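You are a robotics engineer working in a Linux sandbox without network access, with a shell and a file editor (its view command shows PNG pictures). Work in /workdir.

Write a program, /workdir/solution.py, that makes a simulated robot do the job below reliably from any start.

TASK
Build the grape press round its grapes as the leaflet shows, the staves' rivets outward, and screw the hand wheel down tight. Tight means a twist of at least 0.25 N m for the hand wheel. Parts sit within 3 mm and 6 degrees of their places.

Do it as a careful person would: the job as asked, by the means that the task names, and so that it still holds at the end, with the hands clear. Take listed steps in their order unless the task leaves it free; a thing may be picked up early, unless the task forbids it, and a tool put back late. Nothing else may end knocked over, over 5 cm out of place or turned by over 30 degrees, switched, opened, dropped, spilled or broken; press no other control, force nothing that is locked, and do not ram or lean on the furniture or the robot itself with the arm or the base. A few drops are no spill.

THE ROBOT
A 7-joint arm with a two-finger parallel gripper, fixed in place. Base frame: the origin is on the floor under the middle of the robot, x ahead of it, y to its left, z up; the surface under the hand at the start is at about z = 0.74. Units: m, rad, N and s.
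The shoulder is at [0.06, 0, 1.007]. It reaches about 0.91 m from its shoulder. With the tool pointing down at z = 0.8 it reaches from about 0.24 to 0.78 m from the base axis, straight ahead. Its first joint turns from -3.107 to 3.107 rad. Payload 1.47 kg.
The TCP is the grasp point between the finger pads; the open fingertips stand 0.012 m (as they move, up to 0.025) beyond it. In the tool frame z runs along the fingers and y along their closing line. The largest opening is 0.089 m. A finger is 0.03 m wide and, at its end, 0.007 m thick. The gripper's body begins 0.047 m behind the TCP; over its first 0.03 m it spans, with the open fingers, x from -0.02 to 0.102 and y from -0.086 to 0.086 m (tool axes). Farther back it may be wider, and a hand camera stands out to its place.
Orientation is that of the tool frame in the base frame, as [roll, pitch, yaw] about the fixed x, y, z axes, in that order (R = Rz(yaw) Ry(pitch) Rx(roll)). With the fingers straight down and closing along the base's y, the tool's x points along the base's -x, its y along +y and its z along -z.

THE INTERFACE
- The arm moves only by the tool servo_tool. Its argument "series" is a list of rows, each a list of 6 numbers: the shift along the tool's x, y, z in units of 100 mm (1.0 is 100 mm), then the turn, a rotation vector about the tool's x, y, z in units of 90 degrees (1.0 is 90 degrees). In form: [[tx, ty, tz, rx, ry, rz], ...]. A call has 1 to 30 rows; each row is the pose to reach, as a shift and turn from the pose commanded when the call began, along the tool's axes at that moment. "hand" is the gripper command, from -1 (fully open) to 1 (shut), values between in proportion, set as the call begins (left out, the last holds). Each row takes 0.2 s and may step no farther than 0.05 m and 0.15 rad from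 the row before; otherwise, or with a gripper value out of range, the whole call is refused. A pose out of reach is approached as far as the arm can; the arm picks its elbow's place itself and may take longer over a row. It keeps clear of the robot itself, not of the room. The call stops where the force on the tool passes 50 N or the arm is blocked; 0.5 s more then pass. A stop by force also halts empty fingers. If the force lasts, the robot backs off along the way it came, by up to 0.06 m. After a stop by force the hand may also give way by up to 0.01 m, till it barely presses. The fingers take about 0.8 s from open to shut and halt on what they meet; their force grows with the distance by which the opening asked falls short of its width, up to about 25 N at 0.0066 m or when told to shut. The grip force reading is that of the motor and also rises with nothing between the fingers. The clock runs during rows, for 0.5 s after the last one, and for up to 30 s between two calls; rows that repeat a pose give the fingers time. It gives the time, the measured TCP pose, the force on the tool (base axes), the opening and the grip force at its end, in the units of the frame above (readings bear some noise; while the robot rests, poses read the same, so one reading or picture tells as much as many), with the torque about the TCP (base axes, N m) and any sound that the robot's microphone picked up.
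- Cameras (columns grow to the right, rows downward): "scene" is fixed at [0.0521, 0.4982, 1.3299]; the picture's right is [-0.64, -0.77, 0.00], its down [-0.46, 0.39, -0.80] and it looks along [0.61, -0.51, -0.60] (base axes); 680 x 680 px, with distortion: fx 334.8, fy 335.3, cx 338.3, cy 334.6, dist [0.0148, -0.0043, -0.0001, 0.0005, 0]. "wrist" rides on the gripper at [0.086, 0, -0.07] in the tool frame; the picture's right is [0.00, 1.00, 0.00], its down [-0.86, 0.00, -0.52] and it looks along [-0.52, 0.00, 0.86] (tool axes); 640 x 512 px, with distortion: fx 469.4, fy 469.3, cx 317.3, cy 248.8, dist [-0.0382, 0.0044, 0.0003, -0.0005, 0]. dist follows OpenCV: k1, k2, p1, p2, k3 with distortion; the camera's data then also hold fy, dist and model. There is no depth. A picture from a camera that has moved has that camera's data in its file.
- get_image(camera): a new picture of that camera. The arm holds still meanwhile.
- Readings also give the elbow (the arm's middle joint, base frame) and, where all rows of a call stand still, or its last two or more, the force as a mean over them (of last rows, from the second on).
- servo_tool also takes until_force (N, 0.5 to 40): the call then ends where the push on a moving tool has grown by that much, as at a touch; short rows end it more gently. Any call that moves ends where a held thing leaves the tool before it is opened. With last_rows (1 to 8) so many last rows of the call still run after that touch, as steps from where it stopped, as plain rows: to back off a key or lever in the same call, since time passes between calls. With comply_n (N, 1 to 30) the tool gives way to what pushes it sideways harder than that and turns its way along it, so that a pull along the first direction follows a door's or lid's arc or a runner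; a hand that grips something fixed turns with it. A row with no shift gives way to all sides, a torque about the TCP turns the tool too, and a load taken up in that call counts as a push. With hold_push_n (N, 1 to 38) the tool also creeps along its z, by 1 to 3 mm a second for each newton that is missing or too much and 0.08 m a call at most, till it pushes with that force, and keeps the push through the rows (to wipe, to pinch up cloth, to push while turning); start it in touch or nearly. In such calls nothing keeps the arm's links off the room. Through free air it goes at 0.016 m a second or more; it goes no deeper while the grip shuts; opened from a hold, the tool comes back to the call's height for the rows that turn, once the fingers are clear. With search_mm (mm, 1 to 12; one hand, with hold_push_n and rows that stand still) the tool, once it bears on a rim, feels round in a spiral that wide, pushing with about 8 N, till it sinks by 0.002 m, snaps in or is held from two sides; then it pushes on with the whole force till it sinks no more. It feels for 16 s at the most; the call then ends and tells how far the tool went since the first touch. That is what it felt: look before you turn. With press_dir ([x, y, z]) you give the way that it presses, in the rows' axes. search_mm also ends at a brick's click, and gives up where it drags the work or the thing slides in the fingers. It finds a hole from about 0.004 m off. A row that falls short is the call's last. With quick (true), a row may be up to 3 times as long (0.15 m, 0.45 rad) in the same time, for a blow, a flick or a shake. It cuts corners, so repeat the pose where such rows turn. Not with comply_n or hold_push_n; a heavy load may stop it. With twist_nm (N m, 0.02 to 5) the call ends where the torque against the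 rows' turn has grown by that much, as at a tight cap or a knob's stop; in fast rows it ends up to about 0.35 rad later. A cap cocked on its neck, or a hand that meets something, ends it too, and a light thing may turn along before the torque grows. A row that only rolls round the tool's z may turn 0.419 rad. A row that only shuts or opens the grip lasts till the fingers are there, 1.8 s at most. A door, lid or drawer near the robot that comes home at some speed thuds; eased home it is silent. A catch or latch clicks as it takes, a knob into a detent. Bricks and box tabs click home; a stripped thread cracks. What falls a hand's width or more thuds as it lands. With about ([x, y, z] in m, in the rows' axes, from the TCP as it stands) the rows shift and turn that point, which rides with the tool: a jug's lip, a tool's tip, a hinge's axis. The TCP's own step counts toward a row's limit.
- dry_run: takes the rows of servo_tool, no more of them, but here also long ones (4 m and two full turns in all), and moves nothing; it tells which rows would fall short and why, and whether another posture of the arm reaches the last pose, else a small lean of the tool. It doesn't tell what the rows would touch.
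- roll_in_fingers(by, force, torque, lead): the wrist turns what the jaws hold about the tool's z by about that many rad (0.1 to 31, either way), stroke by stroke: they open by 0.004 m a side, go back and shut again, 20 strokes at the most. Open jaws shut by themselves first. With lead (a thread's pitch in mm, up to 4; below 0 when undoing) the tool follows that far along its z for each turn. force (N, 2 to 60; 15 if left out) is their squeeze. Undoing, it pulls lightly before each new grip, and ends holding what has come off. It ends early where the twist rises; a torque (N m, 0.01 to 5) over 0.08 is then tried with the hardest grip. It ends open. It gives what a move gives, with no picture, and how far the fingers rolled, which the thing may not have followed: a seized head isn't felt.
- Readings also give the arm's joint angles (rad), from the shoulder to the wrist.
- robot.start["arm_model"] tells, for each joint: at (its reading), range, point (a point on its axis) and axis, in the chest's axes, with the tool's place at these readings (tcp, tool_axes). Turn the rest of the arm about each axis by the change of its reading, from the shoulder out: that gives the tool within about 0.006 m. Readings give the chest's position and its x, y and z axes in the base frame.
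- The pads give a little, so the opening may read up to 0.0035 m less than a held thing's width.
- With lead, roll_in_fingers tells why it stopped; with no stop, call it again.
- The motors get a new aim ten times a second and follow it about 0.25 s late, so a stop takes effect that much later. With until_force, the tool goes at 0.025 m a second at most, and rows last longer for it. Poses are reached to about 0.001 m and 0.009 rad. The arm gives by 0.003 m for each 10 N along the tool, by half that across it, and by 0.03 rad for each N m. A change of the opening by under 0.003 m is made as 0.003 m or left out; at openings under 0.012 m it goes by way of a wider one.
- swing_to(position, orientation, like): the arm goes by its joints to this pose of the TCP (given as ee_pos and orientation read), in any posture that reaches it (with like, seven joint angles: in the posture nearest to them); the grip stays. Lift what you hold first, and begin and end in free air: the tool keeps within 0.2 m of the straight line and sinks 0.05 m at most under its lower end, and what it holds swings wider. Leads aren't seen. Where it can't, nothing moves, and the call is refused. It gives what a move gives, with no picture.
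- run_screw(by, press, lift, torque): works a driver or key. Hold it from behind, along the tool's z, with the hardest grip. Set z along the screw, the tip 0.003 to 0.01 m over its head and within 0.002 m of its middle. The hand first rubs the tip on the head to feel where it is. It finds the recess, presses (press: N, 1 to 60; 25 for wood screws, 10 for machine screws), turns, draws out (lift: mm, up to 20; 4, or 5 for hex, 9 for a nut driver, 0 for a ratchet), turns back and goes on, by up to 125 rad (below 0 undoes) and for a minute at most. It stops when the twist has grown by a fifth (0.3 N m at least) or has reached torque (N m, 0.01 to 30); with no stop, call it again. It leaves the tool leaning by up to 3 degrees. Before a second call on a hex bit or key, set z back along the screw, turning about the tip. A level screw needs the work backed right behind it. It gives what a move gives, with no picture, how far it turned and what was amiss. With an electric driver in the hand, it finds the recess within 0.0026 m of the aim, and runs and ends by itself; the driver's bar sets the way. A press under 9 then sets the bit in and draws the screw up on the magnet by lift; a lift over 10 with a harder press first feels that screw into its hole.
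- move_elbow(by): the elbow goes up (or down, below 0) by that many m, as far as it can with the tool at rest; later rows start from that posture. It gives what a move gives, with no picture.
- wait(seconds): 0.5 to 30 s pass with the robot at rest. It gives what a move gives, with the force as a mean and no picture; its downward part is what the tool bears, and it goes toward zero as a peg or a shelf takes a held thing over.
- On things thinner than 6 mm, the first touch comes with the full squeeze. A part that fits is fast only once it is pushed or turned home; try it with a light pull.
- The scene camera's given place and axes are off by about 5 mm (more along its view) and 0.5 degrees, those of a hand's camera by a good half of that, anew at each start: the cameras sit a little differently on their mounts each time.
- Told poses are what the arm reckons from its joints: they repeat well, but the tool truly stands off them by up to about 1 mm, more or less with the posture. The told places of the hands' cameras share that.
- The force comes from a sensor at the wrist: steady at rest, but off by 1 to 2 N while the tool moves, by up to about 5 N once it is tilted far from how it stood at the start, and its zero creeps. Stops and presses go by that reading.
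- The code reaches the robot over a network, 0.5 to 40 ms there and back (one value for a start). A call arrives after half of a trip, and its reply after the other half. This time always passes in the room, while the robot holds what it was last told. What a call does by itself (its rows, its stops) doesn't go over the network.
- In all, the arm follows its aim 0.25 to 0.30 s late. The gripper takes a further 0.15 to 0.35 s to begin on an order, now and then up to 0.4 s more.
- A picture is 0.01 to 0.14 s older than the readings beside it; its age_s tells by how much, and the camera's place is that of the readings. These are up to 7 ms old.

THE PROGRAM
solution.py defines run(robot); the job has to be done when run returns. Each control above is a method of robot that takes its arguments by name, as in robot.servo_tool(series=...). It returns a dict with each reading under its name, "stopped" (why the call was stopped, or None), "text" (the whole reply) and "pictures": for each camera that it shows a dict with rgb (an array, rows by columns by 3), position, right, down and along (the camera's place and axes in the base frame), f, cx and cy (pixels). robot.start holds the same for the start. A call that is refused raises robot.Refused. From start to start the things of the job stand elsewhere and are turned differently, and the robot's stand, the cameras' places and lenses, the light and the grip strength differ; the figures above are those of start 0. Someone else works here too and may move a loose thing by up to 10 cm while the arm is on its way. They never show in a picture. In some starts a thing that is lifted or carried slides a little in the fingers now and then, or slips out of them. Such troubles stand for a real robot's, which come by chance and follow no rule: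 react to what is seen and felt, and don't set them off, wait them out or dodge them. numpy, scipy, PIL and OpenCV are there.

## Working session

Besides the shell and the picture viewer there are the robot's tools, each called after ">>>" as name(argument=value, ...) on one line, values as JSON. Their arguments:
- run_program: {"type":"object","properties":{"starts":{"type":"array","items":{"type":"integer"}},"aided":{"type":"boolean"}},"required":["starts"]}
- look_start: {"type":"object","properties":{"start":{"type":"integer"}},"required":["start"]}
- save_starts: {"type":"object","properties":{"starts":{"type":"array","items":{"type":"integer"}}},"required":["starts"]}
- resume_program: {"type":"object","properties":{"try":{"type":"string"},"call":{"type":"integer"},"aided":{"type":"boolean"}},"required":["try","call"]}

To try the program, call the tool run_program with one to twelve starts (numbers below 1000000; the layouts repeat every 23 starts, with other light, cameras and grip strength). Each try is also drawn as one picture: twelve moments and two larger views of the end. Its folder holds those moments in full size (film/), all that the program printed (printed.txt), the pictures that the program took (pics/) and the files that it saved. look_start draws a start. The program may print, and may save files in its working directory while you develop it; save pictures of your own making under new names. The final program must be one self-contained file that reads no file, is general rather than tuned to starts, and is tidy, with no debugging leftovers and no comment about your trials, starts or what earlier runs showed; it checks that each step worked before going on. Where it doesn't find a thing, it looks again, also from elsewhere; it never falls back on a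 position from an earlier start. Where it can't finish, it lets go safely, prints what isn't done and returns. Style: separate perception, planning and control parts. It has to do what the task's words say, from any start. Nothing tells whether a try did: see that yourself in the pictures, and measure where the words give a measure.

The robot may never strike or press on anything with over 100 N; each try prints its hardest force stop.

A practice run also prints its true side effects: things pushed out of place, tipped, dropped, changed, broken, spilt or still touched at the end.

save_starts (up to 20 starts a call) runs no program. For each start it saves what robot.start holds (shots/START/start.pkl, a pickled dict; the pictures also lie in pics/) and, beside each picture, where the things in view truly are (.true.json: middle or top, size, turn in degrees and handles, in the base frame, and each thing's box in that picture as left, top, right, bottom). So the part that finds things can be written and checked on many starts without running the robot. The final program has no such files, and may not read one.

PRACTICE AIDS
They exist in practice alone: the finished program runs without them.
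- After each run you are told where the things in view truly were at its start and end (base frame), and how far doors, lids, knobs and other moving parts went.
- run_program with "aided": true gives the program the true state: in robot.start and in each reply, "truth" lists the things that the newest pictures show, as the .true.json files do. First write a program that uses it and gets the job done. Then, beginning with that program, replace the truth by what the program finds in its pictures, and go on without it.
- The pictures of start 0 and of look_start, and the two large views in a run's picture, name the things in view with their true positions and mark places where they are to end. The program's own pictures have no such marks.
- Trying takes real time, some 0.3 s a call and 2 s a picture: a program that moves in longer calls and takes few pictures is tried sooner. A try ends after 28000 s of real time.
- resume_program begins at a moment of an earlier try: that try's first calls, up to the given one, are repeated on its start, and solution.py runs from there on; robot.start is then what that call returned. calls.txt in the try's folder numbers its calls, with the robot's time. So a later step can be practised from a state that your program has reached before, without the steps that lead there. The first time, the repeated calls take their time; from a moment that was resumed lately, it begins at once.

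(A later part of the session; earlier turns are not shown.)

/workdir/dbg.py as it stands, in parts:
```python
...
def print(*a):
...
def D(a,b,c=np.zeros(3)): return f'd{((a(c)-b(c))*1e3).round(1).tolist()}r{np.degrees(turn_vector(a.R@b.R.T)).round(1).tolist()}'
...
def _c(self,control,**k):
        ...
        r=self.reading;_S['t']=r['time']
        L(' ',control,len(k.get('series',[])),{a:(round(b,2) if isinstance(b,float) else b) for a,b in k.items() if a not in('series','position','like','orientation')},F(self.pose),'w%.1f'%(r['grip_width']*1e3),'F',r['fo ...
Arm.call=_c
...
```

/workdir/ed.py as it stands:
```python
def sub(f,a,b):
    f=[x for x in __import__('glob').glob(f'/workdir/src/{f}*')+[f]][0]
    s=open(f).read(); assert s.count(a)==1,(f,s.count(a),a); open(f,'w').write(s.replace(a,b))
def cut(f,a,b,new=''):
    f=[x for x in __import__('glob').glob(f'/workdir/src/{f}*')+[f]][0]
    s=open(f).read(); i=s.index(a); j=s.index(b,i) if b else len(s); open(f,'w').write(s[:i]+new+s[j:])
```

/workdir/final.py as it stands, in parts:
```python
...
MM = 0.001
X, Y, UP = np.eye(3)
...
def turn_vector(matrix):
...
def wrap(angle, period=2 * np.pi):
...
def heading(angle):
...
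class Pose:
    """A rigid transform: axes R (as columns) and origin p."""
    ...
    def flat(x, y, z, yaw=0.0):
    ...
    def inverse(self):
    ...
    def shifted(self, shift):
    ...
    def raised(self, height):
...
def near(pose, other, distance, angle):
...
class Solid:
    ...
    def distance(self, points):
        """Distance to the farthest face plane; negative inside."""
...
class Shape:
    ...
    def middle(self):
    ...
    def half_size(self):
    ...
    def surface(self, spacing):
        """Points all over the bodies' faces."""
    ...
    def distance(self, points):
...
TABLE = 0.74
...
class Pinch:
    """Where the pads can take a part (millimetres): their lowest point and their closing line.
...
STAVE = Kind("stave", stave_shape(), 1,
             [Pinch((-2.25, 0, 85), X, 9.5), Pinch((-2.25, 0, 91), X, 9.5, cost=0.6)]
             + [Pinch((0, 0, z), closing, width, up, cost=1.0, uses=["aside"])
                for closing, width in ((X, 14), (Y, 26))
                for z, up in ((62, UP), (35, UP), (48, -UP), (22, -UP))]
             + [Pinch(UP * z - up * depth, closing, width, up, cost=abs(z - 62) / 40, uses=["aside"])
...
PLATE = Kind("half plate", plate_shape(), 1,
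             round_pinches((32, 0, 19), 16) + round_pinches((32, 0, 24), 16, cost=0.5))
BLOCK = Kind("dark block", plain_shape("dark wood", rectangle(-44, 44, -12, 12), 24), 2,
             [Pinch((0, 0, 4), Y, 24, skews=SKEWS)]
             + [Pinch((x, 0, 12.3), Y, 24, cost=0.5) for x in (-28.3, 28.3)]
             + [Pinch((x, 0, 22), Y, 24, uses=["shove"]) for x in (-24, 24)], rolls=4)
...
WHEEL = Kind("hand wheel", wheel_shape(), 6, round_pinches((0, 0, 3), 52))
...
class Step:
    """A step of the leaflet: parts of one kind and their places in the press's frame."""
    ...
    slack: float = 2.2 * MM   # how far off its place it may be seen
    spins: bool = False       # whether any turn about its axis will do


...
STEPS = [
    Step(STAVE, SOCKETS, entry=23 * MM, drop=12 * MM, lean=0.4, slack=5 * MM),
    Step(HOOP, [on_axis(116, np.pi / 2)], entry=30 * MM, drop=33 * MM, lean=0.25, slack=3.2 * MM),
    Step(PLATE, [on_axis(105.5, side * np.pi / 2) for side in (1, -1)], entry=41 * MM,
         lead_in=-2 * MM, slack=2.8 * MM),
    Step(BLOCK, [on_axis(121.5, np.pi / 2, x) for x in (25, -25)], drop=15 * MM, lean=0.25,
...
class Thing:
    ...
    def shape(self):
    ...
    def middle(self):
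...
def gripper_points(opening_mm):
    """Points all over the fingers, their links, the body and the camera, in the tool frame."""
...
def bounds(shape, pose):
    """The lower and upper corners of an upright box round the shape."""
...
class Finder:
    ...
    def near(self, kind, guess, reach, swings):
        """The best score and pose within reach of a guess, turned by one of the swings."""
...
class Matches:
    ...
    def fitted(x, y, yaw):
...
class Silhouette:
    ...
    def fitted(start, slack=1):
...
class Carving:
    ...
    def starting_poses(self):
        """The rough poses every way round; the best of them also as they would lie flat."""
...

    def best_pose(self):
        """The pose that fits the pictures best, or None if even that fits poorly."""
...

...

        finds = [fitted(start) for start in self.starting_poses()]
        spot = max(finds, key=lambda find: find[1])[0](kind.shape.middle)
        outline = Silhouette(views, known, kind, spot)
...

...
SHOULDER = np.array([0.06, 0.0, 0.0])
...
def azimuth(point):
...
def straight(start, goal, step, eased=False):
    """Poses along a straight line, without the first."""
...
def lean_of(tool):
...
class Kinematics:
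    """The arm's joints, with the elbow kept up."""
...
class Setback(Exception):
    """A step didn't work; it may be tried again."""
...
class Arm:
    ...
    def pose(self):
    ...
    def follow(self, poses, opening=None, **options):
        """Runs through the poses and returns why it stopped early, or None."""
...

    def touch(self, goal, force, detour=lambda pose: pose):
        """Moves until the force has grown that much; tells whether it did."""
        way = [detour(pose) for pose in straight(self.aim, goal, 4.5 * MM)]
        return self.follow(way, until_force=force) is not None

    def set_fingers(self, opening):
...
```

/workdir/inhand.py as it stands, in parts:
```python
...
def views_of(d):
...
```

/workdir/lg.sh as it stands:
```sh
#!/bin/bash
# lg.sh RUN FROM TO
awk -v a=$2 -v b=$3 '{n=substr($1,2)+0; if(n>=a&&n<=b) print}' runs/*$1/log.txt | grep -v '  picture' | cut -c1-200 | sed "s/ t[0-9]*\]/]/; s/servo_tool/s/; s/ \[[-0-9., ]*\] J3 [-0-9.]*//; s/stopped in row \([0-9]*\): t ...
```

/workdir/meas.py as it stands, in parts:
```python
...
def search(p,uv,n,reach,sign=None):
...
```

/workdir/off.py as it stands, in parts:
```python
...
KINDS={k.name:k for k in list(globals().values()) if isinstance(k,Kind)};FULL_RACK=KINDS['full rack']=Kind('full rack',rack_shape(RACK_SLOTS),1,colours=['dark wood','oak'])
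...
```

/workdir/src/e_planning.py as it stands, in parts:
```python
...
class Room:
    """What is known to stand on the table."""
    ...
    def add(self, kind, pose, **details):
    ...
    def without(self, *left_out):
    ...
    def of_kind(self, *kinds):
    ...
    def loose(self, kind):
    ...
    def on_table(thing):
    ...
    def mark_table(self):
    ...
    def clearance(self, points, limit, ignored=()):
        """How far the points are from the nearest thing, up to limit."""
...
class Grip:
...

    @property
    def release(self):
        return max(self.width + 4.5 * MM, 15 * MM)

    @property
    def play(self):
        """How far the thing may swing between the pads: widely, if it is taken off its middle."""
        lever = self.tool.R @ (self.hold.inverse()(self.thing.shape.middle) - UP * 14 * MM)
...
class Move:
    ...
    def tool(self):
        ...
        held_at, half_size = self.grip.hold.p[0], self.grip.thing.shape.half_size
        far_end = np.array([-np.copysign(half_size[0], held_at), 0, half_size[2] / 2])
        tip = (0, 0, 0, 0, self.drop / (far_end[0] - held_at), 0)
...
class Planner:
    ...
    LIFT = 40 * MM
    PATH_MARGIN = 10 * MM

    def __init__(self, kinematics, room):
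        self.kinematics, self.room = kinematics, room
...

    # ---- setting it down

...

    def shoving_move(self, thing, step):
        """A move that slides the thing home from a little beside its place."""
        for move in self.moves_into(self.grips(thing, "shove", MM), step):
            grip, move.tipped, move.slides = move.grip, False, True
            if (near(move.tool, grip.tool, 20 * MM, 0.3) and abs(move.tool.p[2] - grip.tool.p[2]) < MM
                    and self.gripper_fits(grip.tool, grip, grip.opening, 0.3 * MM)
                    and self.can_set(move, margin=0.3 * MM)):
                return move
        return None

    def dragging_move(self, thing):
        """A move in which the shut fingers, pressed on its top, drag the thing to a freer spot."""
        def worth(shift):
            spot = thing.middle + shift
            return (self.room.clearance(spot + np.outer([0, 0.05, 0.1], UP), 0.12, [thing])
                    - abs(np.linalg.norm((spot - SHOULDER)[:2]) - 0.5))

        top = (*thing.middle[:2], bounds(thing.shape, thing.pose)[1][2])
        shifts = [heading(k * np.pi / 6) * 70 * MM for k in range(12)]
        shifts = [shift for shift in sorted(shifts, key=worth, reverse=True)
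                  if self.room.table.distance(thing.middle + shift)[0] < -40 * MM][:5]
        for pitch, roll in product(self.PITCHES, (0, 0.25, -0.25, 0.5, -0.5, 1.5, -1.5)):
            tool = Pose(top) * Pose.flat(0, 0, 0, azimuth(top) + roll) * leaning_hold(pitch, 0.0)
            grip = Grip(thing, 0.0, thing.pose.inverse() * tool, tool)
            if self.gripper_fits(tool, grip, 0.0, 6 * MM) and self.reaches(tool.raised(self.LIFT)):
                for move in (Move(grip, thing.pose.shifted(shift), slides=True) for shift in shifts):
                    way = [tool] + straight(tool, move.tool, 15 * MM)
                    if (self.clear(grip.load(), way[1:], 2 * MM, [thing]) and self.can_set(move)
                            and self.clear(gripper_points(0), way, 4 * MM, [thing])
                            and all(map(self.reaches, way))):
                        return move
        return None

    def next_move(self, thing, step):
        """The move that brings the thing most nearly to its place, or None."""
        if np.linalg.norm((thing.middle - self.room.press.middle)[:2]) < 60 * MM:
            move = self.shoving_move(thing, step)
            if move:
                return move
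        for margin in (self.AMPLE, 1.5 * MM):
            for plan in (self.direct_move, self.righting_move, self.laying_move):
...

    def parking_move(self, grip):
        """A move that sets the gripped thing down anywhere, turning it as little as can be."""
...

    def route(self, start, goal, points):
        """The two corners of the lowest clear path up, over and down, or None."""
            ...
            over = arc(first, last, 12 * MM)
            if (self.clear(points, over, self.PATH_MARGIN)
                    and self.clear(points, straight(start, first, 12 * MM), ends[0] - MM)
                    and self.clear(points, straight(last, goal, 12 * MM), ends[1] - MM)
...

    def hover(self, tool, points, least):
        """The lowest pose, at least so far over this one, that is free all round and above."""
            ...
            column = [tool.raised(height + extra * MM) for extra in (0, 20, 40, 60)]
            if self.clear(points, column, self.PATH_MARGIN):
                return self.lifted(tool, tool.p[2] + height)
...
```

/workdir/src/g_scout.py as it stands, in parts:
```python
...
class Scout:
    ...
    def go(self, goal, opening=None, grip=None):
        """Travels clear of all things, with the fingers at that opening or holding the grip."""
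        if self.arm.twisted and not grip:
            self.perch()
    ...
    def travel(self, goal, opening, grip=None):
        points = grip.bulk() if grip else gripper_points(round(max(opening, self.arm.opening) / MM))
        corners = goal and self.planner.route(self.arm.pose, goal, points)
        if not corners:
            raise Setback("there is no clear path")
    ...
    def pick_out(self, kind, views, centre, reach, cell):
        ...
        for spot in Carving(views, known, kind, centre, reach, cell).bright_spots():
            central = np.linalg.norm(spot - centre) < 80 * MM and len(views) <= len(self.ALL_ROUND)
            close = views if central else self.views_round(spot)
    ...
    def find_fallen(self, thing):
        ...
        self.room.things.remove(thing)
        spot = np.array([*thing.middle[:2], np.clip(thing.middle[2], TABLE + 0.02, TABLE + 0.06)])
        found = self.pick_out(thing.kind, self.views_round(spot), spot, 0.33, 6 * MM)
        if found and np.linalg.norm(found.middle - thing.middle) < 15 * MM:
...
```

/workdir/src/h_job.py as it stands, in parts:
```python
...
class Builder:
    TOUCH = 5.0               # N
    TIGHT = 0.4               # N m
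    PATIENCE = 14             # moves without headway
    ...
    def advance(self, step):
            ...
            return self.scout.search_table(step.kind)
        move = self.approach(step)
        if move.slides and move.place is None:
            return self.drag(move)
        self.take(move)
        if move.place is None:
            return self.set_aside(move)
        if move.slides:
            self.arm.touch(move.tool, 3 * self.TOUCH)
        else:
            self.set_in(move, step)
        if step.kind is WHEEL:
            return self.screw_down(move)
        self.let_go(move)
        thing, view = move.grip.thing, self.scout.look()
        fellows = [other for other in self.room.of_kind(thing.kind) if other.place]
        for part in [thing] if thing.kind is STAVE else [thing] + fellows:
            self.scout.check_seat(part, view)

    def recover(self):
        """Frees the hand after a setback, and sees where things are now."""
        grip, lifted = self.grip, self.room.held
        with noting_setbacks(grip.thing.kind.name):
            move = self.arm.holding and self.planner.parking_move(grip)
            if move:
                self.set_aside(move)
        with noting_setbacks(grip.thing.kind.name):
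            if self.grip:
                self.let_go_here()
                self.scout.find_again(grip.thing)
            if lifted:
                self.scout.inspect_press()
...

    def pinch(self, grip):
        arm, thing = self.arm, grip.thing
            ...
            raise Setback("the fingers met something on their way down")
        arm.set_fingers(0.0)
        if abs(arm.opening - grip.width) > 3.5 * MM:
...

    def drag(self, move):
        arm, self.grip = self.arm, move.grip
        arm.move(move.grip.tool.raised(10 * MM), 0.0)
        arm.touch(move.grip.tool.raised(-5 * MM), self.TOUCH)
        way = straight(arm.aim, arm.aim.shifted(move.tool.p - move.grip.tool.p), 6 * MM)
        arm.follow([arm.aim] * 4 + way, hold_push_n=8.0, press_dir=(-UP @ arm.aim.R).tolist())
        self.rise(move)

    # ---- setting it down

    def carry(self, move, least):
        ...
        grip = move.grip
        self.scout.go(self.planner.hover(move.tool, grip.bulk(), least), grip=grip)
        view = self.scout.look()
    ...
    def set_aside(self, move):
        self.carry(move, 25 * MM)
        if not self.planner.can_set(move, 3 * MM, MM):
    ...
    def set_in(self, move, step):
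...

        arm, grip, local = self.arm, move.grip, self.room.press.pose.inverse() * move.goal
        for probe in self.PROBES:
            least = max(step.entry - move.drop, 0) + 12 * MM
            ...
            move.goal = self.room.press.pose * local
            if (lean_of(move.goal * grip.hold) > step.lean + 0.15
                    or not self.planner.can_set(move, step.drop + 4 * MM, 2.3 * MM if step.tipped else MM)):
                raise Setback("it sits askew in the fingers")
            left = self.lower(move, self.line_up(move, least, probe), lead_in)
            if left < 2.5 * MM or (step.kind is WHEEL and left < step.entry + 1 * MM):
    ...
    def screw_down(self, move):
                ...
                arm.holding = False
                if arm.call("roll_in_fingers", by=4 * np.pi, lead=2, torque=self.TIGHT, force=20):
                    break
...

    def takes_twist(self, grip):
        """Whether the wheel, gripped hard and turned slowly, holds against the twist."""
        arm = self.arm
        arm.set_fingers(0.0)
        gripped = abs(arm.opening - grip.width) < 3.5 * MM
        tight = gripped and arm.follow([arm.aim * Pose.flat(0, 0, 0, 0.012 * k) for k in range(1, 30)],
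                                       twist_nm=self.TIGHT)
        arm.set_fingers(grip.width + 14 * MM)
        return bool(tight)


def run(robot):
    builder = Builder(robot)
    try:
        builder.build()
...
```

```bash
cd /workdir && cat > blk.py <<'EOF'
import re,glob,sys,numpy as np
for d in sorted(glob.glob('runs/'+sys.argv[1]+'*')):
    L=open(d+'/log.txt').read().split('\n')
    for i,l in enumerate(L):
        if 'hold_seen dark block' in l:
            g=[x for x in L[:i] if 'next_move dark' in x or 'parking_move' in x][-1]
            if 'ASIDE' in g or 'parking' in g: continue
            goal=np.array(re.search(r'to \(([^t]*),t',g)[1].split(','),float)
            nxt=L[i+1:i+16]
            s=[x for x in nxt if re.search(r'(seat_pose|refine) dark block',x)]
            r=[x for x in nxt if "'hand'" in x]
            if not s or not r or any('askew' in x for x in nxt[:3]): continue
            t=np.array(re.search(r'\(([^t]*),t',r[0])[1].split(','),float)
            dd=np.array(eval(re.search(r' d(\[.*?\])r(\[.*?\])',s[0])[1]));rr=eval(re.search(r' d(\[.*?\])r(\[.*?\])',s[0])[2])
            sy=np.sign(t[1]-goal[1]);left=[x.split()[-2] for x in nxt if 'lower left' in x or 'height_over' in x]
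            print(d[-2:],'toward held end %.1f'%(dd[1]*sy),'x %.1f'%dd[0],'yaw',rr[2],'held',sy,'left',left,'touch' if any('changed by' in x for x in nxt[:6]) else '')
EOF
python3 blk.py 021; python3 blk.py 019; cat lifts.py
```

```text
69 toward held end -2.2 x 0.7 yaw -0.3 held -1.0 left ['0.2'] 
69 toward held end -0.9 x -0.1 yaw -0.4 held -1.0 left ['0.7'] 
70 toward held end -2.4 x -0.0 yaw 0.7 held 1.0 left ['1.7'] 
71 toward held end -1.7 x -0.3 yaw -0.0 held -1.0 left ['0.2'] 
71 toward held end -1.2 x -0.9 yaw -0.3 held -1.0 left ['1.7'] touch
73 toward held end -0.2 x 1.1 yaw 0.3 held -1.0 left ['-0.6'] 
73 toward held end -1.7 x -0.7 yaw 0.0 held -1.0 left ['0.2'] 
52 toward held end -0.5 x 0.4 yaw -0.0 held -1.0 left ['-0.2'] 
52 toward held end -0.2 x -0.1 yaw -0.3 held -1.0 left ['0.2'] 
53 toward held end -2.0 x 0.1 yaw 0.5 held -1.0 left ['0.0'] 
53 toward held end -1.6 x -0.3 yaw 0.4 held -1.0 left ['0.1'] 
56 toward held end 0.9 x -0.2 yaw 0.5 held -1.0 left ['0.3'] 
56 toward held end -0.8 x -0.4 yaw 0.2 held -1.0 left ['-0.3'] 
57 toward held end -1.6 x -0.7 yaw -0.2 held -1.0 left ['0.1'] 
57 toward held end 0.4 x -0.1 yaw 0.3 held -1.0 left ['0.2'] 
60 toward held end 0.3 x -0.2 yaw 0.3 held -1.0 left ['-0.5'] 
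60 toward held end -1.8 x -0.0 yaw 0.4 held -1.0 left ['0.4'] 
import re,sys,glob
for d in sorted(sum((glob.glob(f'runs/{a}*') for a in sys.argv[1:]),[])):
    out=[];cur=None
    for l in open(d+'/log.txt'):
        m=re.match(r'\[(\d+) t(\d+)\]',l)
        if not m: continue
        n,t=int(m[1]),int(m[2])
        w=re.search(r',t([\d.]+)\) w([-\d.]+)',l)
        if "'hand': 1.0" in l and w and float(w[2])>2: cur=dict(t=t,lean=float(w[1]),w=float(w[2]),s='',lift=False)
        elif cur and "'until_force': 15" in l: cur['lift']=True
        elif cur and 'hold_seen' in l:
            v=[float(x) for x in re.findall(r'-?[\d.]+',l.split('at pads')[1])[:6]]
            if abs(v[2])>2.5 or abs(v[4])>2.5: cur['s']=f'~{v[2]:.0f},{v[4]:.0f}'
        if cur and ('left the' in l or ("'hand'" in l and "'hand': 1.0" not in l) or 'roll_in' in l):
            if cur['lift']: out.append(f"{'L' if cur['lean']>10 else ''}{t-cur['t']}{cur['s']}{'!!' if 'left the' in l else ''}")
            cur=None
    print(d[-2:],' '.join(out))
```

```bash
cd /workdir && cat > t9.py <<'EOF'
from inhand import *
from start0model import S0
kin=Kinematics(S0)
def room_at(v):
    room=Room()
    for n,p,R,pl in v['things']:
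        t=room.add(KINDS[n],Pose(p,R));t.place=Pose() if pl else None
    room.press=room.things[0];room.mark_table();return room
if __name__=='__main__':
  for run,n in (('021_start73',309),('021_start69',410),('021_start71',385)):
    V,mk=views_of('runs/'+run);v=[x for x in V if x['n']==n][0];room=room_at(v);pl=Planner(kin,room)
    name,hp,hR,w,rp,rR=v['hold'];tool=Pose(*v['tool'])
    th=min(room.loose(BLOCK),key=lambda t:0)
    for hold in (Pose(hp,hR),Pose(rp,rR)):
        g=Grip(th,w,hold,tool);room.held=th
        goal=min((room.press.pose*p*Pose.flat(0,0,0,f) for p in STEPS[3].places for f in (0,np.pi)),key=lambda q:np.linalg.norm((q*hold).p-tool.p)+np.linalg.norm(turn_vector((q*hold).R@tool.R.T)))
        for drop in (9,10,11,12,14,18):
            m=Move(g,goal,None,True,drop*MM);out=[]
            for t in room.without():
                d=min(t.shape.distance(t.pose.inverse()(m.tool.raised(h*MM)(gripper_points(round(g.release/MM))))).min() for h in (0,10,25,45))
                if d<0.005: out.append(f'{t.kind.name} {d*1e3:.1f}')
            print(run,drop,out,pl.reaches(m.tool))
EOF
OMP_NUM_THREADS=1 python3 t9.py
```

```text
021_start73 9 ['press 3.4', 'stave 2.7', 'half plate 1.9'] True
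021_start73 10 ['press 2.5', 'stave 2.8', 'half plate 2.8'] True
021_start73 11 ['press 1.6', 'stave 3.0', 'half plate 3.8'] True
021_start73 12 ['press 0.9', 'stave 3.1', 'half plate 4.7'] True
021_start73 14 ['press -0.9', 'stave 4.1'] True
021_start73 18 ['press -3.8'] True
021_start73 9 ['press 2.8', 'stave 2.5', 'half plate 2.3'] True
021_start73 10 ['press 1.9', 'stave 2.6', 'half plate 3.3'] True
021_start73 11 ['press 1.0', 'stave 2.7', 'half plate 4.2'] True
021_start73 12 ['press 0.3', 'stave 2.9'] True
021_start73 14 ['press -1.5', 'stave 4.7'] True
021_start73 18 ['press -4.5'] True
021_start69 9 ['press 3.7', 'half plate 1.5', 'stave 1.8'] True
021_start69 10 ['press 2.7', 'half plate 2.4', 'stave 1.9'] True
021_start69 11 ['press 1.8', 'half plate 3.4', 'stave 2.0'] True
021_start69 12 ['press 0.9', 'half plate 4.3', 'stave 2.2'] True
021_start69 14 ['press -0.6', 'stave 3.9'] True
021_start69 18 ['press -3.6'] True
021_start69 9 ['press 3.8', 'half plate 1.6', 'stave 1.9'] True
021_start69 10 ['press 2.8', 'half plate 2.6', 'stave 2.0'] True
021_start69 11 ['press 2.0', 'half plate 3.5', 'stave 2.1'] True
021_start69 12 ['press 1.1', 'half plate 4.5', 'stave 2.2'] True
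021_start69 14 ['press -0.5', 'stave 4.0'] True
021_start69 18 ['press -3.5'] True
021_start71 9 ['press 3.6', 'stave 1.9', 'half plate 1.9'] True
021_start71 10 ['press 2.7', 'stave 2.0', 'half plate 2.9'] True
021_start71 11 ['press 1.8', 'stave 2.1', 'half plate 3.9'] True
021_start71 12 ['press 1.1', 'stave 2.2', 'half plate 4.8'] True
021_start71 14 ['press -0.7', 'stave 4.2'] True
021_start71 18 ['press -3.7'] True
021_start71 9 ['press 3.6', 'stave 2.0', 'half plate 2.2'] True
021_start71 10 ['press 2.7', 'stave 2.1', 'half plate 3.1'] True
021_start71 11 ['press 1.8', 'stave 2.3', 'half plate 4.1'] True
021_start71 12 ['press 1.0', 'stave 2.4'] True
021_start71 14 ['press -0.8', 'stave 4.3'] True
021_start71 18 ['press -3.8'] True
```

```bash
cd /workdir && grep -n "far_end" -B3 -A3 runs/019_start52/solution.py | head -30; grep -n "^BLOCK" -A4 runs/019_start52/solution.py; grep -n "Step(BLOCK" -A1 runs/019_start52/solution.py; python3 lifts.py 021; grep -h "next_move dark" runs/019_start5[2367]/log.txt | grep -o "lean.*" | cut -c1-30,60-140
```

```text
1025-        if not self.tipped:
1026-            return (self.goal * self.grip.hold).raised(self.drop)
1027-        held_at = self.grip.hold.p[0]
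1028:        far_end = -np.copysign(self.grip.thing.shape.half_size[0], held_at)
1029:        tip = (0, 0, 0, 0, self.drop / (far_end - held_at), 0)
1030:        return self.goal * nudged(self.grip.hold, X * far_end, tip)
1031-
1032-
1033-def leaning_hold(pitch, width):
392:BLOCK = Kind("dark block", plain_shape("dark wood", rectangle(-44, 44, -12, 12), 24), 2,
393-             [Pinch((0, 0, 4), Y, 24, skews=SKEWS)]
394-             + [Pinch((x, 0, 12.3), Y, 24, cost=0.5) for x in (-28.3, 28.3)])
395-BRIDGE = Kind("cross block", plain_shape("pale wood", rectangle(-42, 42, -18, 18), 22, 7.5), 2,
396-              [Pinch((0, 0, 4), Y, 36, skews=SKEWS)]
427:    Step(BLOCK, [on_axis(121.5, np.pi / 2, x) for x in (25, -25)], drop=15 * MM, lean=0.25,
428-         tipped=True),
68 12 14 12 15 16 15 16 18 18 17 19 17 15 3!!
69 14 15 15~7,-0 12 17 6!! 16 18 16 14 18 16 18 14 17 17 3!! 3!! 31 19 19
70 12 15 12~3,-0 18 17~4,-1 16 18 17 19 18 7!! L15 18 15 16 21 2!! 20 21 21 21 21 20 15 22 20 20 20 20
71 13 15 18 16~4,-1 4!! 16~3,-0 17 14 17 17 17~4,-0 17 18 14~5,-0 16 22 19 3!! 25 2 21 16!! 17 L17 13 65
72 14 12 15 15 17 15 18~3,-1 18 19 16 17 19~7,-2 20~14,0 15 3!!
73 14 15 17 18 19 18 13 16 16 16 17 15 15 17 22 22~1,-5 24 16 16 15 13 62
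lean 0.12 roll 1.6 open 42 esc21.5,90.1,t0.0) drop 9  0.6s
lean 0.12 roll 1.6 open 42 esc21.5,90.1,t0.0) drop 9  0.6s
lean 0.12 roll 1.2 open 42 esc21.5,-89.9,t0.0) drop 9  0.2s
lean 0.12 roll 1.2 open 42 esc21.5,-89.9,t0.0) drop 9  0.2s
lean 0.12 roll 1.2 open 42 esc21.5,-89.9,t0.0) drop 9  0.2s
lean 0.12 roll 0.8 open 42 esc21.5,-89.9,t0.0) drop 9  0.2s
lean 0.12 roll 0.8 open 42 esc21.5,-89.9,t0.0) drop 9  0.3s
lean 0.12 roll 1.5 open 42 esc.5,-90.0,t0.0) drop 9  0.7s
lean 0.12 roll 1.5 open 42 esc.5,-90.0,t0.0) drop 9  0.6s
lean 0.12 roll 0.0 open 42 esc.5,-90.0,t0.0) drop 9  0.2s
lean 0.12 roll 0.0 open 42 esc.5,-90.0,t0.0) drop 9  0.2s
lean 0.12 roll 0.9 open 42 esc1.5,90.0,t0.0) drop 9  0.5s
lean 0.12 roll 0.9 open 42 esc1.5,90.0,t0.0) drop 9  0.4s
lean 0.12 roll 0.6 open 42 esc1.5,90.0,t0.0) drop 9  0.2s
lean 0.12 roll 0.6 open 42 esc1.5,90.0,t0.0) drop 9  0.2s
lean 0.12 roll 0.4 open 42 esc1.5,90.0,t0.0) drop 9  0.3s
lean 0.12 roll 0.4 open 42 esc1.5,90.0,t0.0) drop 9  0.2s
lean 0.12 roll 0.3 open 42 esc1.5,-90.0,t0.0) drop 9  0.2s
lean 0.12 roll 0.3 open 42 esc1.5,-90.0,t0.0) drop 9  0.2s
```

```bash
cd /workdir && for s in 69 70; do echo == $s; ./lg.sh 021_start$s 443 1600 | grep  'PRINT\|best_pose\|NONE' | cut -c1-110 | awk '{k=$2 $3 $4 $5 $6 $7 $8; if(k!=p) print; p=k}' | head -24; done; ./lg.sh 021_start69 450 457; ./lg.sh 021_start70 444 458
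```

```text
== 69
[456] PRINT dark block: the fingers closed to 0 mm
[497] best_pose dark block (529.9,53.2,122.5,-91.3,t0.2) up [-0.0,-0.0,1.0] | truth press hoop d[-18.1,2.2,10.
[504] PRINT dark block: the fingers closed to 0 mm
[542] best_pose dark block (528.1,53.3,122.4,88.7,t0.4) up [-0.0,0.01,1.0] | truth press hoop d[-19.8,2.3,10.4
[549] PRINT dark block: the fingers closed to 0 mm
[590] best_pose dark block (521.3,53.5,122.1,-88.7,t0.2) up [-0.0,0.0,1.0] | truth press hoop d[-26.7,2.4,10.1
[597] PRINT dark block: the fingers closed to 0 mm
[635] best_pose dark block (531.6,55.2,122.4,-87.7,t0.3) up [0.0,0.0,1.0] | truth press hoop d[-16.5,4.2,10.4]
[641] PRINT dark block: the fingers closed to 0 mm
[682] best_pose dark block (529.1,55.2,122.3,-87.9,t0.1) up [0.0,-0.0,1.0] | truth press hoop d[-18.9,4.2,10.3
[689] PRINT dark block: the fingers closed to 0 mm
[730] best_pose dark block (528.8,55.4,122.4,92.1,t0.2) up [0.0,0.0,1.0] | truth press hoop d[-19.2,4.4,10.4] 
[737] PRINT dark block: the fingers closed to 0 mm
[775] best_pose dark block (527.7,54.2,122.5,-88.3,t0.3) up [0.0,0.0,1.0] | truth press hoop d[-20.3,3.2,10.5]
[781] PRINT dark block: the fingers closed to 0 mm
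[822] best_pose dark block (530.4,55.3,122.1,-92.7,t0.2) up [-0.0,0.0,1.0] | truth press hoop d[-17.6,4.3,10.1
[829] PRINT dark block: the fingers closed to 0 mm
[870] best_pose dark block (530.4,55.3,122.7,87.8,t0.1) up [0.0,-0.0,1.0] | truth press hoop d[-17.7,4.3,10.7]
[870] next_move dark block NONE
[922] best_pose dark block (530.4,55.3,122.3,-92.2,t0.1) up [0.0,0.0,1.0] | truth press hoop d[-17.6,4.3,10.3]
[922] PRINT dark block: no grip was found
[928] PRINT dark block: the fingers closed to 0 mm
[969] best_pose dark block (531.3,55.2,122.3,-91.8,t0.5) up [-0.0,0.01,1.0] | truth press hoop d[-16.8,4.2,10.
[976] PRINT dark block: the fingers closed to 0 mm
== 70
[466] PRINT dark block: it sits askew in the fingers
[591] PRINT dark block: the fingers closed to 0 mm
[632] best_pose dark block (624.2,-4.1,122.8,90.1,t0.1) up [-0.0,-0.0,1.0] | truth dark block d[0.2,-1.1,0.8] 
[632] next_move dark block NONE
[642] PRINT dark block: it sits askew in the fingers
[768] PRINT Not done: dark block,cross block,washer,hand wheel.
[450] s 21 {h0.36} (526.9,70.0,294.8,74.5,t0.1) w28.9 F [-0.6,-0.1,0.2] 
[451] s 3 {h0.36} (524.6,76.2,293.5,89.9,t0.4) w28.9 F [-0.3,0.0,0.4] 
[452] s 3 {} (525.1,75.8,238.7,89.8,t0.3) w28.9 F [-0.3,-0.1,0.4] 
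[453] next_move dark block from (525.2,52.4,121.5,-90.2,t0.0) lean 0.00 roll 1.4 open 28 esc [0 0 0] to (524.6,50.1,121.5,-90.0,t0.0) drop 0 SLIDE
[454] s 3 {h0.36} (525.8,76.0,177.7,89.8,t0.1) w28.9 F [-0.3,0.1,0.4] 
[455] s 3 {uf5.0} (525.4,77.3,168.4,89.8,t0.2) w28.9 F [-0.5,0.2,0.5] 
[456] s 3 {h1.0} (525.9,76.5,169.9,89.8,t0.2) w0.0 F [0.3,-0.4,2.9] 
[456] PRINT dark block: the fingers closed to 0 mm
[457] s 3 {h0.36} (525.7,76.6,170.2,89.7,t0.4) w29.2 F [0.1,-0.4,3.4] 
[444] s 2 {} (494.5,-207.2,59.4,-29.7,t6.8) w24.0 F [0.2,0.3,0.1] 
[445] s 7 {uf5.0} (495.4,-208.1,38.9,-29.7,t6.8) w24.0 F [0.0,0.4,1.0] touch7
[445] lower left -0.1
[446] s 3 {h0.36} (495.1,-207.3,38.8,-29.7,t6.8) w28.8 F [0.3,0.3,0.2] 
[447] s 3 {} (493.9,-206.7,128.6,-29.7,t7.1) w28.8 F [0.3,0.3,0.3] 
[448] s 5 {} (494.2,-206.5,295.4,-29.7,t7.0) w28.8 F [0.1,0.3,0.2] 
[449] s 9 {h-1.0} (562.6,-0.1,295.7,0.1,t28.8) w88.9 F [1.3,-0.4,-0.5] 
[451] s 18 {h-1.0} (589.8,67.7,295.1,91.6,t0.1) w88.9 F [-0.3,0.6,0.3] 
[452] s 2 {} (589.9,67.6,285.2,91.5,t0.1) w88.9 F [-0.2,0.5,0.5] 
[454] s 21 {h-1.0} (592.1,-53.1,284.9,-69.2,t0.3) w88.9 F [-0.2,0.6,0.6] 
[455] s 4 {h-1.0} (589.8,-70.0,285.8,-91.5,t0.3) w88.9 F [-0.1,0.7,0.7] 
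[456] refine press (600.2,-1.0,-0.0,-0.1,t0.0) fit 0.79 d[-0.0,-0.0,-0.0]r[-0.0,0.0,-0.1]
[456] seat_pose half plate n3 fit 0.71 d[0.3,-0.1,0.0]r[0.0,0.0,0.1] | truth half plate d[0.4,-1.5,0.0] yaw -90.0 tilt 0
[456] seat_pose half plate n3 fit 0.72 d[0.2,-0.0,0.0]r[-0.0,0.0,0.0] | truth half plate d[-0.2,-1.3,0.0] yaw 88.0 tilt 0
[456] next_move dark block from (519.2,-221.8,0.0,-30.0,t0.0) lean 0.12 roll 0.1 open 42 to (625.3,-1.0,121.5,-90.0,t0.0) drop 10 
[457] s 11 {h0.05} (493.9,-206.9,287.0,-29.7,t6.7) w42.0 F [0.2,0.3,0.4] 
[458] s 5 {} (494.1,-207.3,108.1,-30.2,t7.0) w42.0 F [0.3,0.4,0.3] 
```

```bash
cd /workdir && grep -A14 "roll_in" runs/021_start73/log.txt | tail -16 | cut -c1-330; grep -B1 -A4 "twist_nm" runs/021_start71/log.txt | cut -c1-330
```

```text
[398 t758]   roll_in_fingers 0 {'by': 12.57, 'lead': 2, 'torque': 0.4, 'force': 20} (500.3,200.2,218.2,29.8,t0.7) w65.6 F [-0.2, -0.7, 0.1] [0.09, -0.02, 0.0] J3 0.1 
[399 t811]   roll_in_fingers 0 {'by': 12.57, 'lead': 2, 'torque': 0.4, 'force': 20} (499.8,200.5,215.3,29.4,t0.6) w65.6 F [-0.1, -0.7, 0.1] [0.1, -0.03, -0.01] J3 0.2 
[400 t863]   roll_in_fingers 0 {'by': 12.57, 'lead': 2, 'torque': 0.4, 'force': 20} (500.1,200.2,212.2,29.1,t1.0) w65.6 F [-0.2, -0.7, 0.2] [0.1, -0.03, 0.01] J3 0.2 
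[401 t889]   roll_in_fingers 0 {'by': 12.57, 'lead': 2, 'torque': 0.4, 'force': 20} (500.3,200.4,211.8,62.1,t1.4) w66.3 F [0.0, -0.8, 0.1] [0.12, 0.01, 0.01] J3 0.2 the twist at the wrist rose to the torque asked for
[402 t891]   servo_tool 3 {'hand': 1.0} (500.4,200.4,211.8,62.1,t1.5) w50.7 F [0.1, -0.5, 0.1] [0.07, -0.07, -0.06] J3 0.2 
[403 t892]   servo_tool 29 {'twist_nm': 0.4} (500.4,200.4,211.9,62.0,t1.4) w50.7 F [0.1, -0.6, 0.2] [0.1, 0.02, 0.02] J3 0.2 stopped in row 4: the torque grew by the amount asked; the commanded pose is now the measured one
[404 t894]   servo_tool 3 {'hand': -0.49} (500.3,200.4,211.8,62.0,t1.4) w66.3 F [0.0, -0.7, 0.0] [0.1, 0.0, 0.0] J3 0.2 
[405 t895]   servo_tool 3 {} (500.7,201.0,302.0,62.0,t1.3) w66.3 F [-0.2, -0.8, 0.0] [0.11, -0.03, -0.01] J3 0.2 
[406 t895]   picture
[406 t895] seat_pose hand wheel n1 fit 0.63 d[-0.6, -0.5, -0.0]r[0.0, -0.0, -12.7] | truth dark block d[23.9, -0.6, 60.5] yaw 90.0 tilt 0 0.4s
[407 t897]   servo_tool 4 {} (500.7,200.4,430.1,62.0,t1.3) w66.3 F [-0.2, -0.7, 0.1] [0.09, -0.02, -0.01] J3 0.2 
[408 t899]   servo_tool 9 {'hand': -0.49} (542.4,220.3,429.5,24.4,t22.9) w66.3 F [-0.4, -0.5, 0.1] [0.06, -0.04, 0.01] J3 0.2 
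[409 t900]   swing_to 0 {} (542.3,219.9,429.5,24.5,t22.8) w66.0 F [-0.3, -0.5, 0.2] [0.05, -0.02, 0.03] J3 0.1 
[409 t900] PRINT The press is built and tight.
[561 t1177]   servo_tool 3 {'hand': 1.0} (550.4,50.7,209.9,-20.2,t0.5) w49.9 F [0.3, 0.5, 0.3] [-0.34, -0.02, -0.12] J3 0.0 
[562 t1178]   servo_tool 29 {'twist_nm': 0.4} (550.5,50.7,209.9,-20.5,t0.5) w49.9 F [1.1, 0.2, 0.5] [0.14, -0.09, 0.22] J3 0.0 stopped in row 3: the torque grew by the amount asked; the commanded pose is now the measured one
[563 t1180]   servo_tool 3 {'hand': -0.49} (550.5,50.7,209.9,-20.5,t0.5) w65.5 F [0.2, 0.3, 0.5] [-0.06, 0.03, 0.02] J3 0.0 
[564 t1181]   servo_tool 3 {} (550.5,50.6,300.2,-20.5,t0.6) w65.5 F [0.2, 0.3, 0.6] [-0.05, 0.03, 0.02] J3 0.0 
[565 t1181]   picture
[565 t1181] seat_pose hand wheel n1 fit 0.62 d[-0.8, 0.3, -0.0]r[-0.0, -0.0, 22.6] | truth dark block d[24.2, 0.3, 60.5] yaw 89.0 tilt 0 0.4s
```

```bash
cd /workdir && cat runs/021*/log.txt | grep "refine press" | sed 's/.*fit //' | sort -n | head -5; cat runs/021*/log.txt | grep "refine press" | sed 's/.* d\[//; s/\].*//' | awk -F, '{print sqrt($1*$1+$2*$2)}' | sort -n | tail -4; for s in 69 70 71; do ./lg.sh 021_start$s 100 300 | grep -A400 "PRINT stave" | grep 'PRINT\|best_pose\|ASIDE\|hold_seen\|lower\|swing' | head -12| cut -c1-190; done
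```

```text
0.60 d[0.1, 0.1, -0.0]r[0.0, 0.0, 0.0]
0.65 d[-0.2, 0.0, -0.0]r[0.0, -0.0, 0.0]
0.66 d[-0.9, 0.3, -0.0]r[0.0, 0.0, 0.1]
0.68 d[0.1, -0.4, -0.0]r[-0.0, 0.0, 0.0]
0.70 d[0.1, -0.8, -0.0]r[-0.0, 0.0, -0.0]
0.8
0.806226
0.806226
0.948683
[134] PRINT stave: the part left the fingers
[154] best_pose stave (600.5,-156.5,29.2,-114.0,t0.1) up [0.0,-0.0,1.0] | truth oak stave d[-0.4,-0.4,1.2] yaw -114.0 tilt 0
[173] hold_seen stave d[-0.0,-0.4,1.5]r[-0.1,-0.9,-0.4]
[175] lower left -0.1
[188] hold_seen stave d[-0.2,-0.1,-0.1]r[-0.0,-0.4,-0.3]
[190] lower left 0.3
[203] hold_seen stave d[-0.2,-0.5,-0.1]r[0.1,-0.3,-0.2]
[205] lower left 0.6
[218] hold_seen stave d[-0.3,-0.6,-0.3]r[-0.1,-0.1,-0.0]
[220] lower left 18.6
[235] hold_seen stave d[-0.1,-0.3,0.8]r[0.1,-0.5,0.2]
[237] lower left 0.6
[217] PRINT stave: the part left the fingers
[237] best_pose stave (673.6,-96.3,0.0,-45.9,t0.0) up [-0.0,-0.0,1.0] | truth oak stave d[0.6,-1.3,0.0] yaw -46.0 tilt 0
[246] next_move stave from (673.6,-96.3,0.0,-45.9,t0.0) lean 0.00 roll 0.6 open 44 to (530.4,-321.8,0.0,-30.0,t0.0) drop 0 ASIDE
[249] swing_to 0 {} (585.5,-69.5,430.2,-7.8,t22.9) w88.9 F [1.0,-0.4,-0.8] 
[270] best_pose stave (673.6,-96.2,0.0,-44.9,t0.0) up [-0.0,0.0,1.0] | truth oak stave d[0.6,-1.2,0.0] yaw -46.0 tilt 0
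[281] hold_seen stave d[0.1,0.1,0.1]r[-0.2,0.0,-0.0]
[283] lower left 0.1
[296] hold_seen stave d[-0.3,0.2,-0.2]r[-0.0,-0.3,-0.0]
[298] lower left 19.4
[108] PRINT stave: the part left the fingers
[128] swing_to 0 {} (536.7,-231.3,430.0,-25.9,t23.2) w88.8 F [0.5,1.0,1.0] 
[131] best_pose stave (595.0,-158.7,13.6,-87.5,t0.2) up [0.0,-0.0,1.0] | truth oak stave d[0.0,-0.5,1.6] yaw -89.0 tilt 0
[150] hold_seen stave d[-0.1,0.0,2.9]r[-0.1,-0.2,-0.0]
[152] lower left 17.0
[167] hold_seen stave d[-0.4,-0.0,-0.2]r[0.2,-0.5,-0.3]
[169] lower left 0.5
[183] hold_seen stave d[0.1,0.1,0.1]r[0.1,-0.3,0.1]
[185] lower left 18.5
[201] hold_seen stave d[-0.5,-0.2,-0.2]r[0.1,-0.7,-0.1]
[203] lower left 18.4
[219] hold_seen stave d[0.0,-0.0,-0.0]r[-0.2,0.2,0.1]
```

```bash
cd /workdir && ./lg.sh 021_start70 246 249 | tail -5; python3 - <<'EOF'
from ed import *
# ---- plausibility of a fallen pose
sub('c_','''        finds = [fitted(start) for start in self.starting_poses()]
''','''        finds = [find for find in map(fitted, self.starting_poses()) if self.could_rest(find[0])]
        if not finds:
            return None
''')
sub('c_','''    def best_pose(self):''','''    def could_rest(self, pose):
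        """Whether a thing at that pose is over the table, and touches it or a known thing."""
        points = pose(self.kind.shape.surface(4 * MM))
        gaps = [thing.shape.distance(thing.pose.inverse()(points)).min() for thing in self.known
                if np.linalg.norm(thing.middle - points[0]) < thing.shape.radius + 0.2]
        height = points[:, 2].min() - TABLE
        return height > -5 * MM and min(height, *gaps, 1) < 6 * MM

    def best_pose(self):''')
# ---- margins on the way
sub('e_','    PATH_MARGIN = 10 * MM\n','    PATH_MARGIN = 10 * MM\n    CARRY_MARGIN = 26 * MM    # a thing that is carried may slide in the fingers\n')
sub('e_','def route(self, start, goal, points):','def route(self, start, goal, points, margin):')
sub('e_','if (self.clear(points, over, self.PATH_MARGIN)\n','if (self.clear(points, over, margin)\n                    and all(pose(points)[:, 2].min() > TABLE + 0.75 * margin for pose in over)\n')
sub('e_','def hover(self, tool, points, least):','def hover(self, tool, points, least, margin=PATH_MARGIN):')
sub('e_','if self.clear(points, column, self.PATH_MARGIN):','if self.clear(points, column, margin):')
sub('g_','''        points = grip.bulk() if grip else gripper_points(round(max(opening, self.arm.opening) / MM))
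        corners = goal and self.planner.route(self.arm.pose, goal, points)
''','''        if grip:
            points, margin = grip.bulk(), Planner.CARRY_MARGIN
        else:
            points, margin = gripper_points(round(max(opening, self.arm.opening) / MM)), Planner.PATH_MARGIN
        corners = goal and self.planner.route(self.arm.pose, goal, points, margin)
''')
sub('h_','self.planner.hover(move.tool, grip.bulk(), least), grip=grip)','self.planner.hover(move.tool, grip.bulk(), least, Planner.CARRY_MARGIN), grip=grip)')
sub('h_','self.carry(move, 25 * MM)','self.carry(move, 30 * MM)')
# ---- block
sub('b_','''             + [Pinch((x, 0, 12.3), Y, 24, cost=0.5) for x in (-28.3, 28.3)]
             + [Pinch((x, 0, 22), Y, 24, uses=["shove"]) for x in (-24, 24)], rolls=4)''','''             + [Pinch((x, 0, 12.3), Y, 24, cost=0.5) for x in (-28.3, 28.3)], rolls=4)''')
sub('e_','0, half_size[2] / 2])','0, half_size[2]])')
cut('e_','    def shoving_move','    def parking_move','''    def shoving_move(self, thing, step):
        """A move that slides the thing home from a little beside its place."""
        goals = [(place, goal) for place, goal in self.room.goals(step)
                 if near(goal, thing.pose, 20 * MM, 0.3) and abs(goal.p[2] - thing.pose.p[2]) < 2.5 * MM]
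        if not goals:
            return None
        for grip, (place, goal) in product(self.grips(thing, "shove", MM), goals):
            move = Move(grip, goal, place, slides=True)
            if (self.gripper_fits(grip.tool, grip, grip.opening, 0.3 * MM)
                    and self.can_set(move, margin=0.3 * MM)):
                return move
        return self.dragging_move(thing, goals, 2 * MM)

    def dragging_move(self, thing, goals, margin):
        """A move in which the shut fingers, pressed on its top, drag the thing to one of the goals."""
        top = (*thing.middle[:2], bounds(thing.shape, thing.pose)[1][2])
        rolls = [wrap(thing.pose.yaw + k * np.pi / 6 - azimuth(top)) for k in range(12)]
        for pitch, roll in product(self.PITCHES, sorted(rolls, key=abs)):
            tool = Pose(top) * Pose.flat(0, 0, 0, azimuth(top) + roll) * leaning_hold(pitch, 0.0)
            grip = Grip(thing, 0.0, thing.pose.inverse() * tool, tool)
            if self.gripper_fits(tool, grip, 0.0, margin) and self.reaches(tool.raised(self.LIFT)):
                for move in (Move(grip, goal, place, slides=True) for place, goal in goals):
                    way = [pose.raised(3 * MM) for pose in straight(tool, move.tool, 15 * MM)]
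                    if (self.clear(grip.load(), way, 0.0, [thing]) and all(map(self.reaches, way))
                            and self.clear(gripper_points(0), way, margin, [thing])):
                        return move
        return None

    def freeing_move(self, thing):
        """A move that drags a low thing over the table to a freer spot."""
        def worth(shift):
            spot = thing.middle + shift
            return (self.room.clearance(spot + np.outer([0, 0.05, 0.1], UP), 0.12, [thing])
                    - abs(np.linalg.norm((spot - SHOULDER)[:2]) - 0.5))

        if bounds(thing.shape, thing.pose)[1][2] > TABLE + 40 * MM or not self.room.on_table(thing):
            return None
        shifts = sorted((heading(k * np.pi / 6) * 70 * MM for k in range(12)), key=worth, reverse=True)
        goals = [(None, thing.pose.shifted(shift)) for shift in shifts
                 if self.room.table.distance(thing.middle + shift)[0] < -40 * MM]
        return self.dragging_move(thing, goals[:5], 5 * MM)

    def next_move(self, thing, step):
        """The move that brings the thing most nearly to its place, or None."""
        plans = product((self.AMPLE, 1.5 * MM), (self.direct_move, self.righting_move, self.laying_move))
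        return (self.shoving_move(thing, step)
                or next(filter(None, (plan(thing, step, margin) for margin, plan in plans)), None)
                or self.freeing_move(thing))

''')
# ---- control
sub('f_','''    def touch(self, goal, force, detour=lambda pose: pose):''','''    def touch(self, goal, force, detour=lambda pose: pose, opening=None):''')
sub('f_','return self.follow(way, until_force=force) is not None','return self.follow(way, opening, until_force=force) is not None')
sub('f_','''    @property
    def twisted(self):''','''    @property
    def twist(self):
        """The torque on the tool about the upright."""
        return self.reading["ft_torque"][2]

    @property
    def elbow_astray(self):''')
sub('g_','self.arm.twisted','self.arm.elbow_astray')
cut('h_','        move = self.approach(step)','    def recover','''        move = self.approach(step)
        if move.grip.width == 0:
            self.drag(move)
        elif move.place is None:
            self.take(move)
            self.set_aside(move)
        else:
            self.take(move)
            self.build_in(move, step)
        if move.place and step.kind is not WHEEL:
            self.check_seats(move.grip.thing)

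    def build_in(self, move, step):
        if move.slides:
            self.arm.touch(move.tool.raised(move.grip.tool.p[2] - move.tool.p[2]), 3 * self.TOUCH)
        else:
            self.set_in(move, step)
        if step.kind is WHEEL:
            self.screw_down(move)
        else:
            self.let_go(move)

    def check_seats(self, thing):
        """Sees that the part sits in its place, and that it hasn't pushed its fellow out of its own."""
        view = self.scout.look()
        fellows = [other for other in self.room.of_kind(thing.kind) if other.place and other.kind is not STAVE]
        for part in [thing] + fellows:
            self.scout.check_seat(part, view)

''')
cut('h_','    def pinch(self','        arm.set_fingers(0.0)','''    def descend(self, grip, beyond=0.0):
        """Feels its way down to the grip; returns how far over it the fingers have stopped."""
        self.arm.move(Pose((*grip.tool.p[:2], self.arm.aim.p[2]), grip.tool.R), grip.opening)
        self.arm.touch(grip.tool.raised(-beyond), self.TOUCH)
        return self.arm.pose.p[2] - grip.tool.p[2]

    def pinch(self, grip):
        arm = self.arm
        if self.descend(grip) > 2 * MM:
            raise Setback("the fingers met something on their way down")
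''')
cut('h_','    def drag(self','    # ---- setting it down','''    def drag(self, move):
        arm, self.grip = self.arm, move.grip
        if abs(self.descend(move.grip, 8 * MM)) > 5 * MM:
            raise Setback("its top isn't where it was seen")
        goal = move.tool.raised(arm.aim.p[2] - move.tool.p[2])
        way = [arm.aim] * 4 + straight(arm.aim, goal, 5 * MM, eased=True) + [goal] * 3
        arm.follow(way, hold_push_n=8.0, press_dir=(-UP @ arm.aim.R).tolist())
        self.rise(move)

''')
sub('f_','''    def touch(self, goal, force, detour=lambda pose: pose, opening=None):''','''    def touch(self, goal, force, detour=lambda pose: pose):''')
sub('f_','return self.follow(way, opening, until_force=force) is not None','return self.follow(way, until_force=force) is not None')
cut('h_','            if (lean_of(move.goal * grip.hold) > step.lean + 0.15','            left = self.lower','''            margins = np.array((2.4, 2.0, 1.5, 1.0) if step.tipped else (1.0,)) * MM
            if not (lean_of(move.goal * grip.hold) < step.lean + 0.15
                    and abs(grip.hold.p[2] - taken.p[2]) < step.slide
                    and any(self.planner.can_set(move, step.drop + 4 * MM, margin) for margin in margins)):
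                raise Setback("it sits askew in the fingers")
''')
sub('h_','''        arm, grip, local = self.arm, move.grip, self.room.press.pose.inverse() * move.goal
''','''        arm, grip, taken = self.arm, move.grip, move.grip.hold
        local = self.room.press.pose.inverse() * move.goal
''')
sub('b_','''    spins: bool = False ''','''    slide: float = 20 * MM    # how far it may have slid in the fingers
    spins: bool = False ''')
sub('b_','lean=0.25, slack=3.2 * MM),\n    Step(PLATE','lean=0.25, slack=3.2 * MM,\n         slide=5 * MM),\n    Step(PLATE')
cut('h_','    def takes_twist','def run(robot)','''    def takes_twist(self, grip):
        """Whether the wheel, gripped hard and turned little by little, bears the twist."""
        arm, free, twist = self.arm, self.arm.twist, 0.0
        arm.set_fingers(0.0)
        for _ in range(25 if abs(arm.opening - grip.width) < 3.5 * MM else 0):
            arm.follow([arm.aim * Pose.flat(0, 0, 0, 0.005)] * 2)
            twist = arm.twist - free
            if twist > self.TIGHT:
                break
        arm.set_fingers(grip.width + 14 * MM)
        return twist > self.TIGHT


''')
sub('h_','TIGHT = 0.4               # N m','TIGHT = 0.35              # N m')
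sub('h_','torque=self.TIGHT, force=20','torque=self.TIGHT + 0.05, force=20')
sub('g_','''        spot = np.array([*thing.middle[:2], np.clip(thing.middle[2], TABLE + 0.02, TABLE + 0.06)])
''','''        over_press = np.linalg.norm((thing.middle - self.room.press.middle)[:2]) < 0.1
        spot = np.array([*thing.middle[:2], TABLE + (0.1 if over_press else 0.04)])
''')
sub('g_','central = np.linalg.norm(spot - centre) < 80 * MM','central = np.linalg.norm(spot - centre) < 90 * MM')
sub('dbg.py',"r['stopped'] or '')","r['stopped'] or '',*[f'SOUND {v}' for a,v in r.items() if 'sound' in a and v])")
open('dbg.py','a').write('''_lg=Builder.let_go
def _letgo(self,m):
    if m.tipped: L('release',D(self.arm.pose*m.grip.hold.inverse(),m.goal,m.grip.thing.shape.middle),'held',m.grip.hold.p[0].round(3),'drop',m.drop)
    return _lg(self,m)
Builder.let_go=_letgo
''')
EOF
grep -n "shove" src/*.py
```

```text
[246] refine press (600.3,-1.0,0.0,-0.1,t0.0) fit 0.79 d[0.0,0.0,0.0]r[0.0,0.0,-0.0]
[246] next_move stave from (673.6,-96.3,0.0,-45.9,t0.0) lean 0.00 roll 0.6 open 44 to (530.4,-321.8,0.0,-30.0,t0.0) drop 0 ASIDE
[247] s 5 {} (589.6,-69.8,430.3,-91.9,t0.2) w88.9 F [-0.1,0.2,0.0] 
[248] s 15 {h-1.0} (585.4,-69.3,429.5,-7.7,t23.0) w88.9 F [1.0,-0.7,-0.5] 
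[249] swing_to 0 {} (585.5,-69.5,430.2,-7.8,t22.9) w88.9 F [1.0,-0.4,-0.8] 
src/b_parts.py:141:    or to shove it."""
src/b_parts.py:144:                 uses=("build", "aside", "shove")):
src/b_parts.py:200:            + [Pinch((x, 0, 3), Y, 14, uses=["shove"]) for x in (-94, 94)], rolls=2)
src/e_planning.py:311:        for grip, (place, goal) in product(self.grips(thing, "shove", MM), goals):
```

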